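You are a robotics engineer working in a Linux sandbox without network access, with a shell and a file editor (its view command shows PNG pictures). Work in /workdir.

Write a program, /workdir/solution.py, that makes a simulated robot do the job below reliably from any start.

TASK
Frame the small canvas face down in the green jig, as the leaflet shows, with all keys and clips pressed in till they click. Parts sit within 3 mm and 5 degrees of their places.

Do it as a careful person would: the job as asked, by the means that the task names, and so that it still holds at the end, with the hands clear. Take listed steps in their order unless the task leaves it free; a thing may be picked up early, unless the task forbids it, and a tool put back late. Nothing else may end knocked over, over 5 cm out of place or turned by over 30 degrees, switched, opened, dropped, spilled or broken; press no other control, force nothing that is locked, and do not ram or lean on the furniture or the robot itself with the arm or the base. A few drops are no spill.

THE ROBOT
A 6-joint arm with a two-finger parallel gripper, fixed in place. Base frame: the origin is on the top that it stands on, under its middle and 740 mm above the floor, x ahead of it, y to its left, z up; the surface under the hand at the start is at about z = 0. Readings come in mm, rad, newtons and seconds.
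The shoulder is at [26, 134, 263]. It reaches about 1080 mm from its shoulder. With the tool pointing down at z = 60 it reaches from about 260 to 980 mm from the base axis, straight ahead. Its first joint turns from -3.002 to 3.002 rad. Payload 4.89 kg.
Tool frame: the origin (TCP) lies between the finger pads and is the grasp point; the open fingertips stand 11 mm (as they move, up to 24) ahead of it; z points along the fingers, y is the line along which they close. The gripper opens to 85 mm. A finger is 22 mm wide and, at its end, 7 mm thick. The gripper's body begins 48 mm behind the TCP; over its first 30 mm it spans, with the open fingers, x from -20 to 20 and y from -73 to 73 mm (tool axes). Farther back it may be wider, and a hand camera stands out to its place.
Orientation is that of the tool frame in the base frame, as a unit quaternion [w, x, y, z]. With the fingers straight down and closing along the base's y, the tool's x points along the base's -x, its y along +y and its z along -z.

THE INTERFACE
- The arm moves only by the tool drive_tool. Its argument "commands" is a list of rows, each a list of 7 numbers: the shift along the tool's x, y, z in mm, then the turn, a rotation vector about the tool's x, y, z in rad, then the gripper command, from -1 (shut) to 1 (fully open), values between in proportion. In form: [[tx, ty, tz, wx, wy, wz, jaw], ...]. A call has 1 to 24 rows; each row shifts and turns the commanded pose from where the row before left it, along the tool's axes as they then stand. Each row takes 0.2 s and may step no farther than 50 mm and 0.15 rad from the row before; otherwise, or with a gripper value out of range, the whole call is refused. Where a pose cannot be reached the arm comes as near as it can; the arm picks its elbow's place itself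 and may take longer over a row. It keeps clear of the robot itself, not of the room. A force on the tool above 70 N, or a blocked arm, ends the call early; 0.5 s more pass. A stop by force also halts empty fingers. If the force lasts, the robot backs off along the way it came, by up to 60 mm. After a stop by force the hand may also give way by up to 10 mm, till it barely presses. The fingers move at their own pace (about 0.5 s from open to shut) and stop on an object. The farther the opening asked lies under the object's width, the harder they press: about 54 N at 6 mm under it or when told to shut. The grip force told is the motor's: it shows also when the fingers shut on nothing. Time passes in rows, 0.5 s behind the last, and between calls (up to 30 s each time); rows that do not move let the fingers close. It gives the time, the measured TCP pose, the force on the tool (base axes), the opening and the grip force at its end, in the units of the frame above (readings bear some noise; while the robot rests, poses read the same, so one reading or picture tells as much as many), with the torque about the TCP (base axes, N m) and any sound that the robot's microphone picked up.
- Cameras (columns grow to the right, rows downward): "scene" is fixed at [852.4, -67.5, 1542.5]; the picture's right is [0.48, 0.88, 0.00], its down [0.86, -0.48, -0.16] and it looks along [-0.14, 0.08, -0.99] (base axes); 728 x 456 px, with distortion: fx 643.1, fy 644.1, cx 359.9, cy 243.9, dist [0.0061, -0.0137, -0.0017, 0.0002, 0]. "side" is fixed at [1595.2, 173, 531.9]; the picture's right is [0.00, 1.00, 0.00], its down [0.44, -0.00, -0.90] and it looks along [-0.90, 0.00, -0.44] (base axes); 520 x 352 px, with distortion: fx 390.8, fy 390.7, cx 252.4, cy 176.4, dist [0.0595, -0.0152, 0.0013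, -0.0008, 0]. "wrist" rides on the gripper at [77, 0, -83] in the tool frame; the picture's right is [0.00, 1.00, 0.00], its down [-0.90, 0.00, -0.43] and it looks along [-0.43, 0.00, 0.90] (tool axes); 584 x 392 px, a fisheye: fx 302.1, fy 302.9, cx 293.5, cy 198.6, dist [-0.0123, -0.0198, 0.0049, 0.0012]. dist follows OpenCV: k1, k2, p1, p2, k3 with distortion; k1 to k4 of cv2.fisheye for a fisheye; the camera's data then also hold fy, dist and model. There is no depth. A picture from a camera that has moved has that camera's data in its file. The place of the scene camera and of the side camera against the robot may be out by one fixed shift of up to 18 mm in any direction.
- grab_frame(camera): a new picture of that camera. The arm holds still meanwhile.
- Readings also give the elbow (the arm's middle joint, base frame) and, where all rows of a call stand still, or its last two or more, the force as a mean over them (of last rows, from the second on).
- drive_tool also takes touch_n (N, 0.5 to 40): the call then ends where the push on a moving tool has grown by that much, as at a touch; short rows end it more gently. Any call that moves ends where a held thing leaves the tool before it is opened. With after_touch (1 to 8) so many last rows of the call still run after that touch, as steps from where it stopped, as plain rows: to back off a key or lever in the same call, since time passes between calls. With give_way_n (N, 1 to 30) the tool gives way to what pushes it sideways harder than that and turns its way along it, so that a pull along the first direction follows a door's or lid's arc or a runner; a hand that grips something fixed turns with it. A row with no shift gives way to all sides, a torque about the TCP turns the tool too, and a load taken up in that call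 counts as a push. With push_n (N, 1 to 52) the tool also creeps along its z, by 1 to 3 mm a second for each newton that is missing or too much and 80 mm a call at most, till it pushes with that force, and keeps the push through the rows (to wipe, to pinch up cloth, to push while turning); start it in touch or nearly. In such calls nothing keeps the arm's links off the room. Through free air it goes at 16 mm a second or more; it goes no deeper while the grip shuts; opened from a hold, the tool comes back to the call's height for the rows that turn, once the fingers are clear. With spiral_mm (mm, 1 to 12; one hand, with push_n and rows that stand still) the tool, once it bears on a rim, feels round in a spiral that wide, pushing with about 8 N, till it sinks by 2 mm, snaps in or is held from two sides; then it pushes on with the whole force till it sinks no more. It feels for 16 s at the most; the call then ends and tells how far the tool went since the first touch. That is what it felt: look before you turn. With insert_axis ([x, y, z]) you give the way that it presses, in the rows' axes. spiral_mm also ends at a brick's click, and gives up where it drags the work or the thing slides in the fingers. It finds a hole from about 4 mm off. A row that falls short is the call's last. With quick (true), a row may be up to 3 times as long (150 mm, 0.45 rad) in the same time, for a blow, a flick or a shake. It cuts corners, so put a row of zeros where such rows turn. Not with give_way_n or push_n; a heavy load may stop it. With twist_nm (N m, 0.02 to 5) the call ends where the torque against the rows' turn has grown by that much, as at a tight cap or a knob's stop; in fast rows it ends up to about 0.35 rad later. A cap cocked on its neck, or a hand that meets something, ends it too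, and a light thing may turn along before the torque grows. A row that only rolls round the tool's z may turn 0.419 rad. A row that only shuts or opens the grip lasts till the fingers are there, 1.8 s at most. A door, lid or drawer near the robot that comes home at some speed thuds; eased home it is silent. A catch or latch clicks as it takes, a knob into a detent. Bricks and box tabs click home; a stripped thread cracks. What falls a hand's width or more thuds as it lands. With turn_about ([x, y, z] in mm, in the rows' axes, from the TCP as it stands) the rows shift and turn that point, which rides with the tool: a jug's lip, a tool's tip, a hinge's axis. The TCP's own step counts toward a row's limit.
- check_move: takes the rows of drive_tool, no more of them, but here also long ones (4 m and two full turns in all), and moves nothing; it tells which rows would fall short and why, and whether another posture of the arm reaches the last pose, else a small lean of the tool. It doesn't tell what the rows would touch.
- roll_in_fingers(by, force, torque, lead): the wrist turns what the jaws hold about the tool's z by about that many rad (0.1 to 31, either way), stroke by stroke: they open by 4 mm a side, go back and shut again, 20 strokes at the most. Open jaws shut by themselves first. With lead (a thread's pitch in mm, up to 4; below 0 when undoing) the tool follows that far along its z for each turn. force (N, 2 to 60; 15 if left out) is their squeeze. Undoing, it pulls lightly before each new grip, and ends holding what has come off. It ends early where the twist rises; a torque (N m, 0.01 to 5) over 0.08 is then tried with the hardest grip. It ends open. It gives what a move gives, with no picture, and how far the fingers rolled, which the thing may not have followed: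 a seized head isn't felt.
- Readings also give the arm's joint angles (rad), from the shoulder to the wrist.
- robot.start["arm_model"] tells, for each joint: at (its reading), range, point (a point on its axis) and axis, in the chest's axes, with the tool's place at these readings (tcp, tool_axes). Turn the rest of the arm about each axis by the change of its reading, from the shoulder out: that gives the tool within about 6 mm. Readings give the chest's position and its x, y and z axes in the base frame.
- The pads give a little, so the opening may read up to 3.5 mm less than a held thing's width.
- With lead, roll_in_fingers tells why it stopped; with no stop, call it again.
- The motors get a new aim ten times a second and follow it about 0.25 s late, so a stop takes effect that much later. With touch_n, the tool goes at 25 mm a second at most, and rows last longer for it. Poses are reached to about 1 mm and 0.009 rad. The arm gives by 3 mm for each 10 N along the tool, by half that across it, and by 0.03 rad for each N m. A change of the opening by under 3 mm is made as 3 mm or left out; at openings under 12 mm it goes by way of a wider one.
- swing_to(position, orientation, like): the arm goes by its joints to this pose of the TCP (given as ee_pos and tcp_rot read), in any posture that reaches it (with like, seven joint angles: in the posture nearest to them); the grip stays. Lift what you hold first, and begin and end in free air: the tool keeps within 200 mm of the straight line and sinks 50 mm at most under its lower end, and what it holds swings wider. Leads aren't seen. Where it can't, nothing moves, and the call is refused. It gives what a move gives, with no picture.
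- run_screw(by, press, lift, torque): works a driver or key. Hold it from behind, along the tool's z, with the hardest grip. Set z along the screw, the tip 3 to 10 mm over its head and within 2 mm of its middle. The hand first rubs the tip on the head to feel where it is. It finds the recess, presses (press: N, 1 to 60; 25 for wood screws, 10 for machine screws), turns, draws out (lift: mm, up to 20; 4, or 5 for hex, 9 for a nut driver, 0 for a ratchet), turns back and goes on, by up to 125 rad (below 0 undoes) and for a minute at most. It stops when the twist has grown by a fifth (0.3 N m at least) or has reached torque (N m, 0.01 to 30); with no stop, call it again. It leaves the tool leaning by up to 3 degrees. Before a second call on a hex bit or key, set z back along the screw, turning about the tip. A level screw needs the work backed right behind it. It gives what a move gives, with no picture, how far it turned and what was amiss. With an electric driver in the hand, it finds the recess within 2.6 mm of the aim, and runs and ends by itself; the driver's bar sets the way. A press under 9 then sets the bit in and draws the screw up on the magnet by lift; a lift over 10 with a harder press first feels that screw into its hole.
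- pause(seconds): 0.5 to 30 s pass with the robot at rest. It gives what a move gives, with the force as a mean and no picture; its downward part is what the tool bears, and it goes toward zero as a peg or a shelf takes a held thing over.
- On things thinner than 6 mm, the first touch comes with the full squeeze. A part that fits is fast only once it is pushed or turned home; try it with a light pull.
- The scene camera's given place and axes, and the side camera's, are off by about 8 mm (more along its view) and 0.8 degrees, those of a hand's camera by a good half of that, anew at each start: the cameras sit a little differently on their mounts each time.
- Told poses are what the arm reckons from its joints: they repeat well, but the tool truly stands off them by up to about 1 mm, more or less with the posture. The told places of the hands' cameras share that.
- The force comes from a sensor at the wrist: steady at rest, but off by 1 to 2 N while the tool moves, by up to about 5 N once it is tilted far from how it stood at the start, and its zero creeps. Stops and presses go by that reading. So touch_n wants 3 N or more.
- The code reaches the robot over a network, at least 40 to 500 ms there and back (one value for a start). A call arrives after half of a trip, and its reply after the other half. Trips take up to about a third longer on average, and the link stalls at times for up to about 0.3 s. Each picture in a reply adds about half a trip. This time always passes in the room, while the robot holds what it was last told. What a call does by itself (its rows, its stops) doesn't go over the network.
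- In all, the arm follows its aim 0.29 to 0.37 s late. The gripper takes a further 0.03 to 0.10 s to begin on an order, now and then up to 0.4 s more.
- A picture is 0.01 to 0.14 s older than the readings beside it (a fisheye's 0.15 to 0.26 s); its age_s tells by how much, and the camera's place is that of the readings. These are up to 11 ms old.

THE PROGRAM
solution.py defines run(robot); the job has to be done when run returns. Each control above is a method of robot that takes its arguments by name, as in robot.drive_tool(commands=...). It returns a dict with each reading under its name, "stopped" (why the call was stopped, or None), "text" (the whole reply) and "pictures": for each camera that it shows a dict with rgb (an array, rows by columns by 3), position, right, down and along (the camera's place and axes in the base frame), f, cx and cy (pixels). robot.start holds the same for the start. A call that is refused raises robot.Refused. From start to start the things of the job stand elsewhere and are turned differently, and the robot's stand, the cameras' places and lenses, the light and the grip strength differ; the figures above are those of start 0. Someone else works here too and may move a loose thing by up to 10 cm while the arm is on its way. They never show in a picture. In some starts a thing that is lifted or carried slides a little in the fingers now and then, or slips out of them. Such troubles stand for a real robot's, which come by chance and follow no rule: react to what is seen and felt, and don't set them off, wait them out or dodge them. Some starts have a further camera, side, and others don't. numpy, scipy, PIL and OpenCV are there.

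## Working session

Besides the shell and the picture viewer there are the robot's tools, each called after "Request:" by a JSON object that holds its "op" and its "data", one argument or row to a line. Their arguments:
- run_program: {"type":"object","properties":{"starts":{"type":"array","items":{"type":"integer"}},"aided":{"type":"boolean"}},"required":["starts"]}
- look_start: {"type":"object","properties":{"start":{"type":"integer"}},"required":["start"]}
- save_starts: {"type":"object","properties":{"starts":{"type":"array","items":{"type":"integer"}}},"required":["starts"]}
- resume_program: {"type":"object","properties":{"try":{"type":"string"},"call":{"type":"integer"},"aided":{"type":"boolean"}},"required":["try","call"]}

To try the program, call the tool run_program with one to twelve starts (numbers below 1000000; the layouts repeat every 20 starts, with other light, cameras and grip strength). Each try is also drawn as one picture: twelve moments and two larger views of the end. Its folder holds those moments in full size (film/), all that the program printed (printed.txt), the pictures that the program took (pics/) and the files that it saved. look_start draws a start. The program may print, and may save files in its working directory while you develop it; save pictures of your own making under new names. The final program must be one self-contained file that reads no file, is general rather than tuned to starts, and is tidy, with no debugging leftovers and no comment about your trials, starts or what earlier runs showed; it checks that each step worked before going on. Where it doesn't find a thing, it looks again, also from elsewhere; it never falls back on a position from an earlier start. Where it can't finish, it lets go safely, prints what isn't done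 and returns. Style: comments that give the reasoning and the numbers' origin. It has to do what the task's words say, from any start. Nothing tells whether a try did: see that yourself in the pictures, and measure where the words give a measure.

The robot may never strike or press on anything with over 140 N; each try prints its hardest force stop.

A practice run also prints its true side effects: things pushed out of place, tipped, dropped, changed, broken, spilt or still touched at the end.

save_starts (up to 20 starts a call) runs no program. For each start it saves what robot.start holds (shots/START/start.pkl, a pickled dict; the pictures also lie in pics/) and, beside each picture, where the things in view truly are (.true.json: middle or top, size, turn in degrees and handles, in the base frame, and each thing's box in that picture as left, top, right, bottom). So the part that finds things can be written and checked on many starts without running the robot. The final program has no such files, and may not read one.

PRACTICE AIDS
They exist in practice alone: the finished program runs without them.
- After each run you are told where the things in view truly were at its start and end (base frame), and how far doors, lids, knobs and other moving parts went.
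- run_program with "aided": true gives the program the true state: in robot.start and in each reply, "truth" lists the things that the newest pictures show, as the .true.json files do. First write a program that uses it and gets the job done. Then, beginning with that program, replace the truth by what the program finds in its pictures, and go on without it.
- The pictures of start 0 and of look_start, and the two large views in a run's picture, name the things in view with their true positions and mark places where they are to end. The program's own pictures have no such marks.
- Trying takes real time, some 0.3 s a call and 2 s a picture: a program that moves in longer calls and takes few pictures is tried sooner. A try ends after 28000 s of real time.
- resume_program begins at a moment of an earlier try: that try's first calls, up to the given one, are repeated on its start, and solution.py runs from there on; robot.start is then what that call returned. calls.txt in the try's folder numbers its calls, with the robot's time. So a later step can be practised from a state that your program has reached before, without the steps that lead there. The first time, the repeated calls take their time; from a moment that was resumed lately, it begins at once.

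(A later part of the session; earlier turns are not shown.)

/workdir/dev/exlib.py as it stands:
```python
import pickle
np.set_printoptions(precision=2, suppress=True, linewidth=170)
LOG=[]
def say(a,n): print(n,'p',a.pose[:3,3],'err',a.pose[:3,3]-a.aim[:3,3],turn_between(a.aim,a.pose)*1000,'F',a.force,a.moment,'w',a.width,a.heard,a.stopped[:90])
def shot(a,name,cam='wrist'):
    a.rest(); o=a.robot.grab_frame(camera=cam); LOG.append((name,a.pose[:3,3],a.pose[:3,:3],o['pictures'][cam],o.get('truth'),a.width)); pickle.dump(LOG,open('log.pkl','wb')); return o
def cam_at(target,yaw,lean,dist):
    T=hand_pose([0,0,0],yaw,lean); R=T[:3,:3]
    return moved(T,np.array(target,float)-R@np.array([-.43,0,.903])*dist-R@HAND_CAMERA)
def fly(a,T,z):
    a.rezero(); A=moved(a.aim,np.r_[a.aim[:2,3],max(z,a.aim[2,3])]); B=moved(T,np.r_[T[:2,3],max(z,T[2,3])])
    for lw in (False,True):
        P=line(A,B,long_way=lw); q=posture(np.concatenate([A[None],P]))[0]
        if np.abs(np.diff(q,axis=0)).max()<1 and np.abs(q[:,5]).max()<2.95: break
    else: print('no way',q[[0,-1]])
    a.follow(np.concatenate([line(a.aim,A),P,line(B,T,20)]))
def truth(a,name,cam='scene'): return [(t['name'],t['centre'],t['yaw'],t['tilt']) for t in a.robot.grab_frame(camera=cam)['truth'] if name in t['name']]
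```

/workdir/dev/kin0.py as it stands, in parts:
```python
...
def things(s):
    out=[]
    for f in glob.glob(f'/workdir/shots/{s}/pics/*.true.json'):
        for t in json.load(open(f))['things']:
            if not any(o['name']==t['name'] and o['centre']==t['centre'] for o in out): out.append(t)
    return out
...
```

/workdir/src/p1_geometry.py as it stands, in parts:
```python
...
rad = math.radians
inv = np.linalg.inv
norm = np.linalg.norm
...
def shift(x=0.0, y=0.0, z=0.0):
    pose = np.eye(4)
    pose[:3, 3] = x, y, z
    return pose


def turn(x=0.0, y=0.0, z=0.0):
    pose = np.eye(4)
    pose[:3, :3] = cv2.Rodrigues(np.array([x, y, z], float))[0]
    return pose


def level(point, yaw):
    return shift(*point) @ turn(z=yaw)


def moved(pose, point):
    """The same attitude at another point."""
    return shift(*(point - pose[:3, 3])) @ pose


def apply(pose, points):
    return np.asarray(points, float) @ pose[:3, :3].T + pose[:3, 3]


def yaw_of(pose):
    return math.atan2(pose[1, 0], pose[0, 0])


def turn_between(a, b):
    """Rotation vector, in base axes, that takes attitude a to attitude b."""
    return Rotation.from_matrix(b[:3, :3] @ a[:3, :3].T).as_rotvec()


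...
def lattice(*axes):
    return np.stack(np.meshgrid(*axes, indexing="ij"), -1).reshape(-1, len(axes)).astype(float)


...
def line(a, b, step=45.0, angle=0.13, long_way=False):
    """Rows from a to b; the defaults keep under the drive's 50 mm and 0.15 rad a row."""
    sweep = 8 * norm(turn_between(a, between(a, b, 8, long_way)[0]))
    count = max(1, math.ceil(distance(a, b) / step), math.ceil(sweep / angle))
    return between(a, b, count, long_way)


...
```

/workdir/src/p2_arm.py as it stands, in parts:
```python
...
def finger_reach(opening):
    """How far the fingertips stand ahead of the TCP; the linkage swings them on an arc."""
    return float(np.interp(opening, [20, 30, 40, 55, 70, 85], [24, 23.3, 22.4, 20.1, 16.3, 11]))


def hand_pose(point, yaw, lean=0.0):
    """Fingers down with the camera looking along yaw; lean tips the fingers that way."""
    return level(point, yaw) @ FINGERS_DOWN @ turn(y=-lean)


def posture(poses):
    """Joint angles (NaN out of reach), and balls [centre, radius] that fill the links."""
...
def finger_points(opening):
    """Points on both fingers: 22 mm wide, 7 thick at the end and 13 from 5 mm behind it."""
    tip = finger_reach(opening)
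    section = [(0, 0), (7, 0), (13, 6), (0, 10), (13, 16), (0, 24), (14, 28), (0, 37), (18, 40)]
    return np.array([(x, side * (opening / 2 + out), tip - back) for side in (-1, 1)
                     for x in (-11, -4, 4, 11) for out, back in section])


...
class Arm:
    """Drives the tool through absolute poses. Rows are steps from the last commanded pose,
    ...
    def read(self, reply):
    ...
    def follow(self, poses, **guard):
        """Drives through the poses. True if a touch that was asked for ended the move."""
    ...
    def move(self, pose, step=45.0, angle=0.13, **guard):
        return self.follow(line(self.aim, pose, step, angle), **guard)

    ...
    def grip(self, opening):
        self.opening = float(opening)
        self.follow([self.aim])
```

```bash
cd /workdir; cat > dev/lib.py <<'E'
import glob,sys,pickle,time
for f in sorted(glob.glob('/workdir/src/p*.py')): exec(compile(open(f).read(),f,'exec'))
np.set_printoptions(precision=2, suppress=True, linewidth=170)
E
python3 - <<'E'
exec(open('dev/lib.py').read())
K=pickle.load(open('runs/012_start2/keep.pkl','rb'))
for f,z,dy,_,_,r in K:
    if round(math.degrees(f)) in(-75,-60,0,70,100):
        T=hand_pose([60+r*math.cos(f),r*math.sin(f),z],f+rad(dy)-.3); q,c,_=posture(T[None]); print(round(math.degrees(f)),z,dy,r,q[0],'elbow',c[0,22],c[0,17],'knuckle',c[0,33])
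for p,y,l in(([281.2,227.7,403.7],144,-13),):
    q,c,_=posture(hand_pose(p,rad(y),rad(l))[None]); print(q,c[0,22],c[0,17])
E
```

```text
-75 35 0 283.0 [-1.8   0.3   2.78  3.09  1.57 -0.19] elbow [  30.73 -124.18  668.4 ] [ 165.05 -155.83  668.4 ] knuckle [  32.57 -146.89  277.  ]
-75 35 90 303.0 [-1.77  0.32  2.72  3.04  1.57 -1.73] elbow [  34.25 -129.47  666.98] [ 169.6  -156.39  666.98] knuckle [  33.37 -169.83  277.  ]
-75 35 -90 303.0 [-1.77  0.32  2.72  3.04  1.57  1.41] elbow [  34.25 -129.47  666.98] [ 169.6  -156.39  666.98] knuckle [  33.37 -169.83  277.  ]
-75 35 140 286.0 [-1.8   0.31  2.77  3.08  1.57 -2.63] elbow [  31.31 -124.86  668.23] [ 165.81 -155.76  668.23] knuckle [  32.64 -150.36  277.  ]
-75 80 0 271.0 [-1.83 -0.01  2.79  2.78  1.57 -0.22] elbow [ 61.24   4.75 687.97] [194.76 -30.12 687.97] knuckle [  32.53 -132.92  322.  ]
-75 200 0 215.0 [-1.98 -0.81  2.68  1.87  1.57 -0.37] elbow [182.48 280.95 557.44] [308.98 225.8  557.44] knuckle [ 39.19 -65.25 442.  ]
-60 35 0 283.0 [-1.54  0.3   2.78  3.09  1.57 -0.19] elbow [  63.87 -127.52  668.4 ] [ 201.81 -123.33  668.4 ] knuckle [  71.52 -148.98  277.  ]
-60 35 90 283.0 [-1.54  0.3   2.78  3.09  1.57 -1.76] elbow [  63.87 -127.52  668.4 ] [ 201.81 -123.33  668.4 ] knuckle [  71.52 -148.98  277.  ]
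-60 35 -90 283.0 [-1.54  0.3   2.78  3.09  1.57  1.38] elbow [  63.87 -127.52  668.4 ] [ 201.81 -123.33  668.4 ] knuckle [  71.52 -148.98  277.  ]
-60 35 140 301.0 [-1.51  0.31  2.73  3.04  1.57 -2.6 ] elbow [  68.18 -131.23  667.15] [ 205.91 -122.65  667.15] knuckle [  77.53 -168.76  277.  ]
-60 80 0 271.0 [-1.56 -0.01  2.79  2.78  1.57 -0.22] elbow [ 59.97   4.91 687.97] [197.97   5.79 687.97] knuckle [  67.86 -135.51  322.  ]
-60 200 0 215.0 [-1.72 -0.81  2.68  1.87  1.57 -0.37] elbow [105.59 303.07 557.44] [242.05 282.55 557.44] knuckle [ 56.79 -68.42 442.  ]
0 35 0 283.0 [-0.49  0.3   2.78  3.09  1.57 -0.19] elbow [172.37 -60.41 668.4 ] [237.71  61.14 668.4 ] knuckle [194.79 -64.51 277.  ]
0 35 90 283.0 [-0.49  0.3   2.78  3.09  1.57 -1.76] elbow [172.37 -60.41 668.4 ] [237.71  61.14 668.4 ] knuckle [194.79 -64.51 277.  ]
0 35 -90 283.0 [-0.49  0.3   2.78  3.09  1.57  1.38] elbow [172.37 -60.41 668.4 ] [237.71  61.14 668.4 ] knuckle [194.79 -64.51 277.  ]
0 35 140 283.0 [-0.49  0.3   2.78  3.09  1.57 -2.64] elbow [172.37 -60.41 668.4 ] [237.71  61.14 668.4 ] knuckle [194.79 -64.51 277.  ]
0 80 0 271.0 [-0.52 -0.01  2.79  2.78  1.57 -0.22] elbow [ 55.74   2.43 687.97] [123.97 122.38 687.97] knuckle [181.28 -60.94 322.  ]
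0 200 0 215.0 [-0.67 -0.81  2.68  1.87  1.57 -0.37] elbow [-179.68  191.02  557.44] [-93.67 298.94 557.44] knuckle [117.64 -36.99 442.  ]
70 35 0 283.0 [ 0.73  0.3   2.78  3.09  1.57 -0.19] elbow [155.2   84.93 668.4 ] [ 63.33 187.91 668.4 ] knuckle [166.72 104.59 277.  ]
70 35 90 283.0 [ 0.73  0.3   2.78  3.09  1.57 -1.76] elbow [155.2   84.93 668.4 ] [ 63.33 187.91 668.4 ] knuckle [166.72 104.59 277.  ]
70 35 -90 283.0 [0.73 0.3  2.78 3.09 1.57 1.38] elbow [155.2   84.93 668.4 ] [ 63.33 187.91 668.4 ] knuckle [166.72 104.59 277.  ]
70 35 140 283.0 [ 0.73  0.3   2.78  3.09  1.57 -2.64] elbow [155.2   84.93 668.4 ] [ 63.33 187.91 668.4 ] knuckle [166.72 104.59 277.  ]
70 80 0 273.0 [ 0.71 -0.01  2.78  2.78  1.57 -0.21] elbow [ 58.06  -1.66 687.99] [-31.75 103.11 687.99] knuckle [160.1   95.03 322.  ]
70 200 0 322.0 [ 0.79 -0.3   2.49  2.19  1.57 -0.13] elbow [-29.24 -90.52 668.55] [-127.51    6.36  668.55] knuckle [190.37 142.21 442.  ]
70 300 0 374.0 [ 0.86 -0.29  2.19  1.9   1.57 -0.07] elbow [-19.52 -91.5  670.34] [-123.68   -0.97  670.34] knuckle [218.17 192.66 542.  ]
70 400 0 395.0 [ 0.88 -0.28  1.93  1.64  1.57 -0.05] elbow [-16.45 -91.66 670.9 ] [-122.43   -3.27  670.9 ] knuckle [228.57 213.04 642.  ]
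100 35 0 283.0 [ 1.25  0.3   2.78  3.09  1.57 -0.19] elbow [ 99.98 121.15 668.4 ] [-31.07 164.4  668.4 ] knuckle [100.13 143.94 277.  ]
100 35 90 283.0 [ 1.25  0.3   2.78  3.09  1.57 -1.76] elbow [ 99.98 121.15 668.4 ] [-31.07 164.4  668.4 ] knuckle [100.13 143.94 277.  ]
100 35 -90 283.0 [1.25 0.3  2.78 3.09 1.57 1.38] elbow [ 99.98 121.15 668.4 ] [-31.07 164.4  668.4 ] knuckle [100.13 143.94 277.  ]
100 35 140 283.0 [ 1.25  0.3   2.78  3.09  1.57 -2.64] elbow [ 99.98 121.15 668.4 ] [-31.07 164.4  668.4 ] knuckle [100.13 143.94 277.  ]
100 80 0 273.0 [ 1.23 -0.01  2.78  2.78  1.57 -0.21] elbow [ 59.15  -2.41 687.99] [-71.02  43.42 687.99] knuckle [ 99.18 132.35 322.  ]
100 200 0 343.0 [ 1.34 -0.23  2.45  2.21  1.57 -0.1 ] elbow [ 37.87 -95.9  676.45] [-96.6  -64.87 676.45] knuckle [101.7  211.79 442.  ]
100 300 0 400.0 [ 1.4  -0.22  2.14  1.93  1.57 -0.04] elbow [ 44.92 -89.42 678.21] [-91.16 -66.47 678.21] knuckle [ 99.14 274.2  542.  ]
100 400 0 424.0 [ 1.42 -0.21  1.87  1.66  1.57 -0.02] elbow [ 47.11 -87.05 678.79] [-89.4  -66.84 678.79] knuckle [ 97.35 300.03 642.  ]
[[ 0.53 -0.51  2.09  1.67  1.78 -1.99]] [-118.57 -105.06  634.08] [-188.54   13.89  634.08]
```

```bash
cd /workdir; cat > dev/ex8.py <<'E'
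def run(robot):
    a=Arm(robot)
    L=level([279,229,0],rad(54))@shift(0,-96.5,0)
    a.move(moved(a.aim,np.r_[a.aim[:2,3],400]))
    board=L@turn(x=math.atan2(265,137))   # y up the board, z out of its face
    G=min((board@shift(100,298-25+24,-2)@turn(x=math.pi/2)@turn(z=k) for k in (0,math.pi)),key=lambda G:abs(posture(G[None])[0][0,5])); print(posture(G[None])[0])
    fly(a,G@shift(z=-100),380); a.grip(40); shot(a,'hover'); a.move(G@shift(z=-45)); shot(a,'hover')
    print(a.move(G,4,touch_n=4)); say(a,'on'); shot(a,'on')
    a.grip(0); say(a,'grip'); shot(a,'gripped'); print(truth(a,'leaf'))
    L1=level([337,370,0],rad(45))@shift(0,-96.5,0); D=L1@inv(L); G0=a.aim
    P=line(G0,D@G0,10,.02)
    for c in np.array_split(P,4): a.follow(c); say(a,'slide')
    a.grip(40); say(a,'open'); shot(a,'open'); print(truth(a,'leaf'))
    a.grip(0); a.move(G0,10,.02); say(a,'back'); a.grip(40); a.move(a.aim@shift(z=-60),10); shot(a,'off'); print(truth(a,'leaf'))
    fly(a,hand_pose([600,300,380],0),380)
E
cat src/p1_geometry.py src/p2_arm.py dev/exlib.py dev/ex8.py > solution.py
```

```text
(no output)
```

Request:
{"op": "run_program", "data": {
  "starts": [2],
  "aided": true
}}

```text
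start 2: the program ran to its end; ended at 37 s after 31 calls; force stops 0; side effects: none; picture: runs/013_start2/film.png
truly, at the start (base frame, mm): long frame moulding middle [396.0, -88.0, 12.0], turned 139.0 degrees; short frame moulding middle [273.0, -205.0, 12.0], turned -44.0 degrees; long frame moulding middle [306.0, -115.0, 12.0], turned -42.0 degrees; short frame moulding middle [252.0, -322.0, 12.0], turned -46.0 degrees; small canvas middle [864.0, 338.0, 9.0], turned 139.0 degrees; dovetail key middle [703.0, 279.0, 8.0], turned -150.0 degrees; canvas clip middle [523.0, 416.0, 7.0], turned -67.0 degrees; dovetail key middle [857.0, 163.0, 8.0], turned -45.0 degrees; canvas clip middle [546.0, 543.0, 7.0], turned 34.0 degrees; dovetail key middle [458.0, 228.0, 8.0], turned 167.0 degrees; canvas clip middle [772.0, 594.0, 7.0], turned 73.0 degrees; dovetail key middle [558.0, 455.0, 8.0], turned -53.0 degrees; canvas clip middle [596.0, 342.0, 7.0], turned 177.0 degrees; clip holder middle [693.0, 453.0, 8.0], turned 45.0 degrees; leaflet middle [279.0, 229.0, 133.0], turned 54.0 degrees
truly, at the end (base frame, mm): long frame moulding middle [396.0, -88.0, 12.0], turned 139.0 degrees; short frame moulding middle [273.0, -205.0, 12.0], turned -44.0 degrees; long frame moulding middle [306.0, -115.0, 12.0], turned -42.0 degrees; short frame moulding middle [252.0, -322.0, 12.0], turned -46.0 degrees; small canvas middle [864.0, 338.0, 9.0], turned 139.0 degrees; dovetail key middle [703.0, 279.0, 8.0], turned -150.0 degrees; canvas clip middle [557.0, 455.0, 7.0], turned -104.0 degrees; dovetail key middle [857.0, 163.0, 8.0], turned -45.0 degrees; canvas clip middle [546.0, 543.0, 7.0], turned 34.0 degrees; dovetail key middle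 [458.0, 228.0, 8.0], turned 167.0 degrees; canvas clip middle [772.0, 594.0, 7.0], turned 73.0 degrees; dovetail key middle [564.0, 466.0, 8.0], turned -39.0 degrees; canvas clip middle [596.0, 342.0, 7.0], turned 177.0 degrees; clip holder middle [693.0, 453.0, 8.0], turned 45.0 degrees; leaflet middle [282.0, 230.0, 133.0], turned 54.0 degrees
[[ 0.88 -0.05  2.2   2.17  2.05 -0.07]]
False
on p [303.7 334.  263.2] err [-0.37 -0.4   0.29] [-0.68 -0.33 -2.38] F [-0.4  0.8 -0.4] [-0.07 -0.1  -0.02] w 40.3  
grip p [303.6 334.1 263.4] err [-0.47 -0.3   0.49] [-4.53 -6.65 -1.3 ] F [-0.16  1.04 -0.46] [-0.01 -0.39  0.13] w 2.8  
[('leaflet', [283.0, 227.0, 136.0], 54.0, 2)]
slide p [322.1 368.3 263.4] err [-0.51 -0.04  0.49] [ 0.97 -7.33 -5.02] F [-1.2  0.1  0.4] [-0.17 -0.31 -0.16] w 3.1  
slide p [340.3 402.3 263.2] err [-0.86  0.01  0.29] [-0.74 -9.98 -1.57] F [-1.5 -0.7  0.3] [ 0.1  -0.47 -0.13] w 3.1  
slide p [359.7 436.3 263. ] err [-0.    0.07  0.09] [ -2.33 -11.89  -4.67] F [-1.  -0.5 -0.2] [ 0.07 -0.48 -0.13] w 3.1  
slide p [378.2 470.3 263.3] err [-0.04  0.12  0.39] [ -0.95 -10.94  -2.01] F [-1.  -0.3 -0.6] [ 0.08 -0.43 -0.12] w 3.1  
open p [378.1 470.5 262.5] err [-0.14  0.32 -0.41] [ 0.23  2.68 -3.04] F [-0.39  0.15 -0.86] [-0.03 -0.09 -0.01] w 40.0  
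[('leaflet', [338.0, 370.0, 133.0], 44.0, 0)]
back p [303.4 334.7 263.2] err [-0.67  0.3   0.29] [ 0.27 -7.5   3.44] F [0.1 2.4 0.7] [-0.28 -0.33 -0.05] w 2.8  
[('leaflet', [282.0, 230.0, 133.0], 54.0, 0)]
```

```bash
cd /workdir; cat > src/p3_camera.py <<'E'
# ----------------------------------------------------------------------------------------
# Pictures
# ----------------------------------------------------------------------------------------

def wiggle(x):
    """A small change of pose: three shifts, then three turns."""
    return shift(*x[:3]) @ turn(*x[3:6])


class View:
    """One picture with its camera. `mount` corrects the told place of the camera."""

    def __init__(self, picture, mount=np.eye(4), balance=1.0):
        self.rgb = picture["rgb"].astype(np.float32) * np.float32(balance)
        self.told = np.eye(4)
        self.told[:3] = np.column_stack([picture[k] for k in ("right", "down", "along", "position")])
        self.pose = self.told @ mount
        self.focal = np.array([picture["f"], picture.get("fy", picture["f"])])
        self.middle = np.array([picture["cx"], picture["cy"]])
        self.bend = picture.get("dist", np.zeros(5))
        self.fisheye = picture.get("model") == "fisheye"
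        rows, columns = np.indices(self.rgb.shape[:2])
        # The fisheye's picture fades to black a little over 1 rad from its axis.
        self.usable = (np.hypot(columns - self.middle[0], rows - self.middle[1])
                       < 1.02 * self.focal[0]).astype(np.uint8)
        self.usable[:3] = self.usable[-3:] = self.usable[:, :3] = self.usable[:, -3:] = 0

    def project(self, points, pose=None):
        pose = self.pose if pose is None else pose
        p = (points - pose[:3, 3]) @ pose[:3, :3]
        off, k = np.hypot(p[..., 0], p[..., 1]) + 1e-9, self.bend
        angle = np.minimum(np.arctan2(off, p[..., 2]), 1.4)
        if self.fisheye:
            a = angle * angle
            radius = angle * (1 + a * (k[0] + a * (k[1] + a * (k[2] + a * k[3]))))
        else:
            radius = np.tan(angle)  # the fixed camera only gives first guesses
        return self.middle + self.focal * p[..., :2] * (radius / off)[..., None]

    def scale(self, point):
        """Pixels to the mm at a point."""
        return self.focal[0] / norm(point - self.pose[:3, 3])

    def hide(self, points):
        hull = cv2.convexHull(self.project(points).round().astype(np.int32))
        cv2.fillConvexPoly(self.usable, hull, 0)
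        cv2.polylines(self.usable, [hull], True, 0, 7)

    def hide_hand(self, tool, opening):
        fingers = finger_points(opening)
        for side in (-1, 1):
            self.hide(apply(tool, fingers[side * fingers[:, 1] > 0]))
            linkage = lattice([-18, 18], side * np.array([opening / 2 + 3, opening / 2 + 32]),
                              [finger_reach(opening) - 37, -60])
            self.hide(apply(tool, linkage))
        self.hide(apply(tool, lattice([-20, 20], [-60, 60], [-48, -60])))

    def shows(self, pixels):
        column, row = np.moveaxis(pixels.round().astype(int), -1, 0)
        return self.usable[row.clip(0, len(self.usable) - 1), column.clip(0, self.usable.shape[1] - 1)] > 0

    def channel(self, mix):
        return self.rgb @ np.float32(mix)

    def from_above(self, image, points):
        """The image as it lies on a grid of points, and where that is in view."""
        pixels = self.project(points).astype(np.float32)
        return cv2.remap(image, pixels[..., 0], pixels[..., 1], cv2.INTER_LINEAR), self.shows(pixels)


def ground_grid(pose, size, cell):
    """Points of a grid round a pose; columns run along its x, rows along its y."""
    x, y = (np.arange(-round(s / 2 / cell), round(s / 2 / cell) + 1) * cell for s in size)
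    return apply(pose, np.dstack([*np.meshgrid(x, y), np.zeros((len(y), len(x)))]))


class Outline:
    """Edges of a thing's flat faces, as points with their outward directions. The face is
    the brighter side of each edge in the colour mix. `holes` are dark within."""

    def __init__(self, mix, faces, holes=(), spacing=8.0):
        self.mix, self.faces, self.holes = mix, faces, holes
        points, outward = [], []
        for corners, sign in [(f, 1) for f in faces] + [(h, -1) for h in holes]:
            corners = np.asarray(corners, float)
            following = np.roll(corners, -1, 0)
            normal = np.cross(corners, following).sum(0)
            for a, b in zip(corners, following):
                count = max(1, round(norm(b - a) / min(spacing, max(2.5, norm(b - a) / 4))))
                out = np.cross(b - a, normal) * sign
                points += [a + (b - a) * t for t in np.linspace(0, 1, count + 2)[1:-1]]
                outward += [out / norm(out)] * count
        self.points, self.outward = np.array(points), np.array(outward)


def find_edges(view, image, points, outward, along, reach):
    """For points on a model's edges: the picture's edges within `reach` mm of them.
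    Returns the places, the edges' normals, and which points were seen and found."""
    pixels = view.project(points)
    tangent = view.project(points + 0.5 * along) - pixels
    normal = tangent[:, ::-1] * [1, -1] / norm(tangent, axis=1, keepdims=True)
    stride = np.sum(normal * (view.project(points + outward) - pixels), 1)
    normal *= np.sign(stride)[:, None]
    span = np.clip(np.abs(stride) * reach, 1.5, 30.0)
    steps = np.arange(-math.ceil(span.max()) - 2, math.ceil(span.max()) + 2.1, 0.5)
    probes = pixels[:, None] + normal[:, None] * steps[:, None]
    profile = map_coordinates(image, [probes[..., 1], probes[..., 0]], order=1, mode="nearest")
    drop = profile[:, :-4] - profile[:, 4:]  # over 2 pixels
    steps = steps[2:-2]
    peak = (drop >= np.roll(drop, 1, 1)) & (drop > np.roll(drop, -1, 1)) & (np.abs(steps) <= span[:, None])
    best = np.argmax(peak * drop * (1 - 0.4 * (steps / span[:, None]) ** 2).clip(0), 1).clip(1, len(steps) - 2)
    index = np.arange(len(points))
    before, top, after = (drop[index, best + k] for k in (-1, 0, 1))
    offset = steps[best] + 0.25 * (before - after) / np.minimum(before - 2 * top + after, -1e-6)
    seen = view.shows(pixels)
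    places = pixels + normal * offset.clip(-31, 31)[:, None]
    # An edge must drop by a sixth of the bright side, which grain and wood figure do not.
    found = seen & peak[index, best] & (top > 0.16 * profile[index, best] + 3) & view.shows(places)
    return places, normal, seen, found


def fit_outline(outline, pose, views, leeway, reaches=(6, 3, 1.5, 1.5), mount_leeway=None):
    """Moves a pose till the outline lies on the edges in the views. `leeway` is how far each
    of its six freedoms is expected to be off; `mount_leeway` frees the camera's mount too.
    Returns the pose, the share of the visible edge points that agree, and the mount's change."""
    spread = np.r_[leeway, np.zeros(6) if mount_leeway is None else mount_leeway]
    free = np.flatnonzero(spread)
    images = [cv2.GaussianBlur(view.channel(outline.mix), (0, 0), 0.7) for view in views]
    x, share = np.zeros(12), 0.0
    for reach in reaches:
        now, mount = pose @ wiggle(x), wiggle(x[6:])
        points, outward = apply(now, outline.points), outline.outward @ now[:3, :3].T
        edges = []
        for view, image in zip(views, images):
            kept, view.pose = view.pose, view.pose @ mount
            edges.append(find_edges(view, image, points, outward, np.cross(now[:3, 2], outward), reach))
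            view.pose = kept

        def misses(x):
            points, mount = apply(pose @ wiggle(x), outline.points), wiggle(x[6:])
            return np.concatenate([np.sum((view.project(points[found], view.pose @ mount) - places[found])
                                          * normal[found], 1)
                                   for view, (places, normal, _, found) in zip(views, edges)])

        miss = misses(x)
        if len(miss) < 8:
            return pose, 0.0, np.eye(4)
        slopes = np.column_stack([(misses(x + 0.01 * spread[k] * np.eye(12)[k]) - miss) / 0.01 for k in free])
        step = np.zeros(len(free))
        for width in np.geomspace(max(0.5, reach), 0.4, 8):  # outliers lose weight bit by bit
            weight = 4 / (1 + ((miss + slopes @ step) / width) ** 2) / (1 + width ** 2)
            step = -np.linalg.solve(slopes.T * weight @ slopes + np.eye(len(free)),
                                    slopes.T * weight @ miss + x[free] / spread[free])
        x[free] += step * spread[free]
        share = np.sum(np.abs(misses(x)) < 1.2) / sum(seen.sum() for _, _, seen, _ in edges)
    return pose @ wiggle(x), share, wiggle(x[6:])


E
cat > dev/dims.py <<'E'
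exec(open('dev/lib.py').read())
from scipy.optimize import least_squares
def views(run,idx=None,opening=85):
    L=pickle.load(open(f'runs/{run}/log.pkl','rb')); out=[]
    for i,l in enumerate(L):
        if l[3]['model']!='fisheye' or (idx is not None and i not in idx): continue
        v=View(l[3]); T=shift(*l[1]); T[:3,:3]=l[2]; v.tool=T
        w=opening if len(l)<6 else l[5] if not isinstance(l[5],dict) else l[5]['gripper_width']
        v.hide_hand(T,w); v.name=l[0]; out.append(v)
    return out
RED=(1,0,0); WOOD=(1,-.7,1); BLUE=(0,0,1); GREY=(.33,.34,.33)
def flat(c,z): return [(x,y,z) for x,y in c]
def jig(g):
    a,b,w,l,z=g
    return [flat(np.array([[a,b],[a-l,b],[a-l,b+w],[a+w,b+w],[a+w,b-l],[a,b-l]])*[sx,sy],z) for sx in(-1,1) for sy in(-1,1)],[]
def ring(x,y,r,z): return [(x+r*math.cos(a),y+r*math.sin(a),z) for a in np.arange(12)*math.tau/12]
def mould(g,L=155):
    w,sm,sd,s0,s1,dl,hy,hr=g; L=L+dl; r=.70711
    m=np.array([L-sm,sm]); along=np.array([-r,r]); inn=np.array([-r,-r])
    half=np.array([[L,0],m-along*s0,m-along*s1+inn*sd,m+along*s1+inn*sd,m+along*s0,[L-w,w]])
    return [flat(np.vstack([half,half[::-1]*[-1,1]])-[0,17],24)],[ring(0,hy-17,hr,24)]
def rect(x0,x1,y0,y1,z): return [(x0,y0,z),(x1,y0,z),(x1,y1,z),(x0,y1,z)]
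def samples(faces,holes,counts=None):
    P=[];N=[];C=[]
    for c,s in [(f,1) for f in faces]+[(h,-1) for h in holes]:
        c=np.array(c,float); f=np.roll(c,-1,0); n=np.cross(c,f).sum(0)
        for a,b in zip(c,f):
            k=counts[len(C)] if counts else max(1,round(norm(b-a)/min(8,max(2.5,norm(b-a)/4)))); C.append(k); o=np.cross(b-a,n)*s
            P+=[a+(b-a)*t for t in np.linspace(0,1,k+2)[1:-1]]; N+=[o/norm(o)]*k
    return np.array(P),np.array(N),C
def joint(objs,V,cam=True,bias=True,maxd=420,reaches=(5,3,2,1.5,1.5)):
    """objs: (fn,g,pose,free6,mix)"""
    x=np.concatenate([np.zeros(7)]+[np.r_[o[1],np.zeros(6)] for o in objs]); C=[samples(*o[0](o[1]))[2] for o in objs]
    def un(x):
        i=7; out=[]
        for o,c in zip(objs,C):
            n=len(o[1]); P,N,_=samples(*o[0](x[i:i+n]),c); T=o[2]@wiggle(x[i+n:i+n+6]*o[3]); i+=n+6; out.append((apply(T,P),N@T[:3,:3].T,T))
        return out
    base=[v.pose for v in V]; x0=x.copy()
    for reach in reaches:
        for v,b in zip(V,base): v.pose=b@wiggle(x[:6]*cam)
        E=[[find_edges(v,cv2.GaussianBlur(v.channel(o[4]),(0,0),.7),P,N,np.cross(T[:3,2],N),reach) for v in V] for o,(P,N,T) in zip(objs,un(x))]
        OK=[[e[3]&(norm(P-v.pose[:3,3],axis=1)<maxd) for v,e in zip(V,es)] for es,(P,N,T) in zip(E,un(x))]
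        def res(x,split=False):
            m=wiggle(x[:6]*cam); r=[np.concatenate([np.sum((v.project(P[k],b@m)-e[0][k])*e[1][k],1)+x[6]*bias for v,b,e,k in zip(V,base,es,ks)]) for es,ks,(P,N,T) in zip(E,OK,un(x))]
            return r if split else np.concatenate(r+[(x-x0)*.02])
        x=least_squares(res,x,loss='cauchy',f_scale=.4,max_nfev=8).x
    for v,b in zip(V,base): v.pose=b@wiggle(x[:6]*cam)
    print('cam',x[:3],x[3:6]*1e3,'bias px',x[6]); i=7
    for o,r,u in zip(objs,res(x,True),un(x)):
        n=len(o[1]); print(o[0].__name__,x[i:i+n],u[2][:3,3],round(math.degrees(yaw_of(u[2])),2),x[i+n:i+n+6]*o[3]*[1,1,1,57.3,57.3,57.3],len(r),np.median(abs(r)).round(2)); i+=n+6
    return x,un(x)
F3=np.array([1,1,0,0,0,1.])
if __name__=='__main__':
    V=views('004_start0',list(range(13))+list(range(22,30)))+views('003_start0',range(9,19))
    c1=np.load('dev/c1.npy')
    for v in V: v.pose=v.told@wiggle(c1)
    def key(g): l,e,w=g; return [flat([[l,-e],[l,e],[0,w],[-l,e],[-l,-e],[0,-w]],16)],[]
    def holder(g): return [rect(-g[0],g[0],-g[1],g[1],16)],[ring(x,0,g[2],16) for x in(-75,-25,25,75)]
    def canvas(g): return [rect(-g[0],g[0],-g[1],g[1],18)],[]
    def bars(g): return [],[rect(g[0],g[1],-g[2],g[2],18),rect(-g[1],-g[0],-g[2],g[2],18)]
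    for mix in(RED,WOOD):
        for v in V: v.pose=v.told@wiggle(c1)
        x,U=joint([(jig,[155.6,125.6,18,50,22],level([597.45,109.77,0],rad(45)),F3,RED),(mould,[34,17,10.4,3.7,7.4,0,19,3],level([393.4,-23.5,0],rad(136)),F3,mix),
           (key,[10,7.1,3.7],level([782,244,0],rad(1)),F3,BLUE),(holder,[105,25,3.5],level([728,488,0],rad(45)),F3,RED),(canvas,[120,90],level([940,392,0],rad(60)),F3,GREY)],V)
    v=V[-1]; T=U[-1][2]; im,ok=v.from_above(v.rgb,ground_grid(T@shift(z=18),(260,200),.25)); im=np.ascontiguousarray(im[...,::-1].clip(0,255).astype(np.uint8))
    for k in range(-13,14):
        cv2.line(im,(520+k*40,0),(520+k*40,800),(255,0,0),1) if abs(k) in(1,2,9,10) else 0; cv2.line(im,(0,400+k*40),(1040,400+k*40),(255,0,0),1) if abs(k) in(6,7) else 0
    W=views('004_start0',[13,17,20])
    m=[np.uint8(u.rgb[...,::-1]*(1+.0*u.usable[...,None])+(1-u.usable[...,None])*[60,0,0]).clip(0,255) for u in views('010_start5',[0,1])]
    cv2.imwrite('view/a.jpg',np.hstack([im[:784],np.vstack(m)]))
E
python3 -c "
import sys; sys.path.insert(0,'dev')
from kin0 import *
print([(t['name'],t['centre'],t['yaw']) for t in things(0) if t['name'] in('small canvas','long frame moulding')])"; time python3 dev/dims.py
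```

```text
[('long frame moulding', [391.0, -26.0, 12.0], 136.0), ('long frame moulding', [387.0, -135.0, 12.0], -46.0), ('small canvas', [940.0, 392.0, 9.0], -121.0)]
cam [ 0.05  0.03 -0.02] [-0.63 -0.15  0.22] bias px 0.19108078205975804
jig [155.88 125.7   17.51  50.02  22.39] [597.46 109.88   0.  ] 45.05 [ 0.08  0.07 -0.   -0.    0.    0.05] 1358 0.29
mould [33.97 16.93 10.45  3.06  8.26 -0.11 19.09  3.32] [393.65 -24.19   0.  ] 135.93 [-0.66  0.32 -0.    0.   -0.   -0.07] 994 0.38
key [10.16  7.21  3.61] [781.88 244.76   0.  ] 0.89 [-0.11  0.76  0.    0.    0.   -0.11] 216 0.26
holder [104.66  24.89   3.7 ] [728.11 488.03   0.  ] 44.97 [ 0.1  -0.05  0.    0.    0.   -0.03] 826 0.37
canvas [120.22  89.66] [938.66 392.92   0.  ] 58.79 [ 0.13  1.62  0.    0.    0.   -1.21] 246 0.2
cam [ 0.04  0.03 -0.02] [-0.64 -0.12  0.25] bias px 0.19752153718113882
jig [155.89 125.7   17.49  50.02  22.39] [597.46 109.87   0.  ] 45.05 [ 0.08  0.06 -0.    0.    0.    0.05] 1358 0.29
mould [33.93 16.85 10.42  3.1   8.29 -0.2  19.08  3.36] [393.63 -24.19   0.  ] 135.93 [-0.65  0.34 -0.   -0.   -0.   -0.07] 1014 0.38
key [10.15  7.2   3.61] [781.88 244.75   0.  ] 0.9 [-0.11  0.75 -0.   -0.    0.   -0.1 ] 216 0.26
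holder [104.66  24.89   3.7 ] [728.12 488.03   0.  ] 44.97 [ 0.1  -0.06  0.   -0.    0.   -0.03] 826 0.38
canvas [120.21  89.65] [938.66 392.91   0.  ] 58.79 [ 0.12  1.61  0.    0.    0.   -1.21] 246 0.2
real	0m54.609s
user	0m59.400s
sys	0m0.430s
```

View /workdir/view/a.jpg

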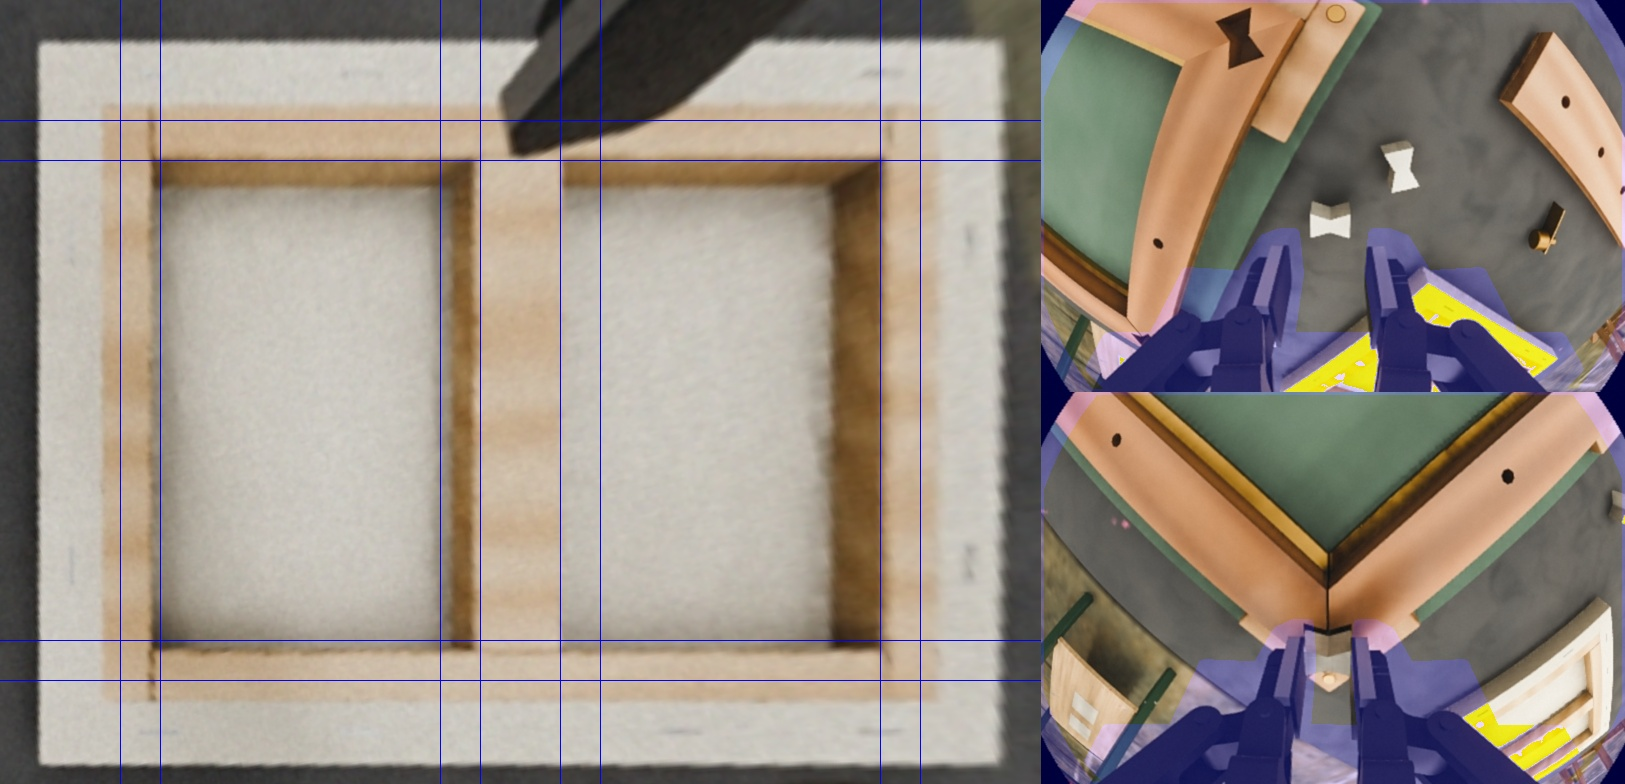

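```bash
cd /workdir; cat > dev/dims2.py <<'E'
src=open('dev/dims.py').read().split("if __name__")[0]; exec(src)
V=views('011_start2')+views('013_start2',[0])
J=Outline(RED,jig([155.8,125.75,17.6,50,22.2])[0])
t=time.time()
T,sh,m=fit_outline(J,level([562,75,0],rad(45)),V,[10,10,0,0,0,.05],(14,10,6,3,2,2),[4,4,4,.01,.01,.01]); print(T[:3,3],math.degrees(yaw_of(T)),sh,m[:3,3],turn_between(np.eye(4),m)*1e3,time.time()-t)
for v in V: v.pose=v.told@m
def leaf(g): return [rect(-g[0],g[0],0,g[1],0)],[]
x,U=joint([(leaf,[210,297],level([282,225,0],rad(56))@shift(0,-96.5,2)@turn(x=rad(62.7)),np.ones(6),BLUE)],V[:4],cam=False,bias=False,maxd=900,reaches=(14,8,4,2,2))
T=U[0][2]; print(T, apply(T,rect(-x[7],x[7],0,x[8],0)), math.degrees(math.asin(T[2,1])))
v=V[3]; im=np.ascontiguousarray(v.rgb[...,::-1].astype(np.uint8)); im=cv2.resize(im,None,fx=2,fy=2,interpolation=cv2.INTER_CUBIC)
F=level([282,225,0],rad(56))
for p in v.project(np.vstack([U[0][0],apply(F,lattice([-210,210],np.linspace(-96.5,96.5,12),[2]))])): cv2.circle(im,tuple(((p+.25)*2).astype(int)),1,(0,0,255),-1)
W=views('013_start2',[1,3])
cv2.imwrite('view/a.jpg',np.hstack([im[:,300:900],np.vstack([w.rgb[...,::-1] for w in W]).astype(np.uint8)]))
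E
python3 dev/dims2.py
```

```text
[562.8   73.01   0.  ] 44.93348865964221 1.0 [0.8  0.73 7.54] [-6.67  3.    5.94] 0.05100584030151367
cam [0. 0. 0.] [0. 0. 0.] bias px 0.0
leaf [210.33 294.99] [362.21 169.17   1.88] 55.93 [-1.44 -0.67  1.02 -2.19 -0.18  0.17] 478 0.57
[[  0.56  -0.41   0.72 362.21]
 [  0.83   0.27  -0.49 169.17]
 [  0.     0.87   0.49   1.88]
 [  0.     0.     0.     1.  ]] [[244.37  -5.05   1.01]
 [480.04 343.39   2.74]
 [359.16 423.86 259.52]
 [123.49  75.42 257.78]] 60.50937400048043
```

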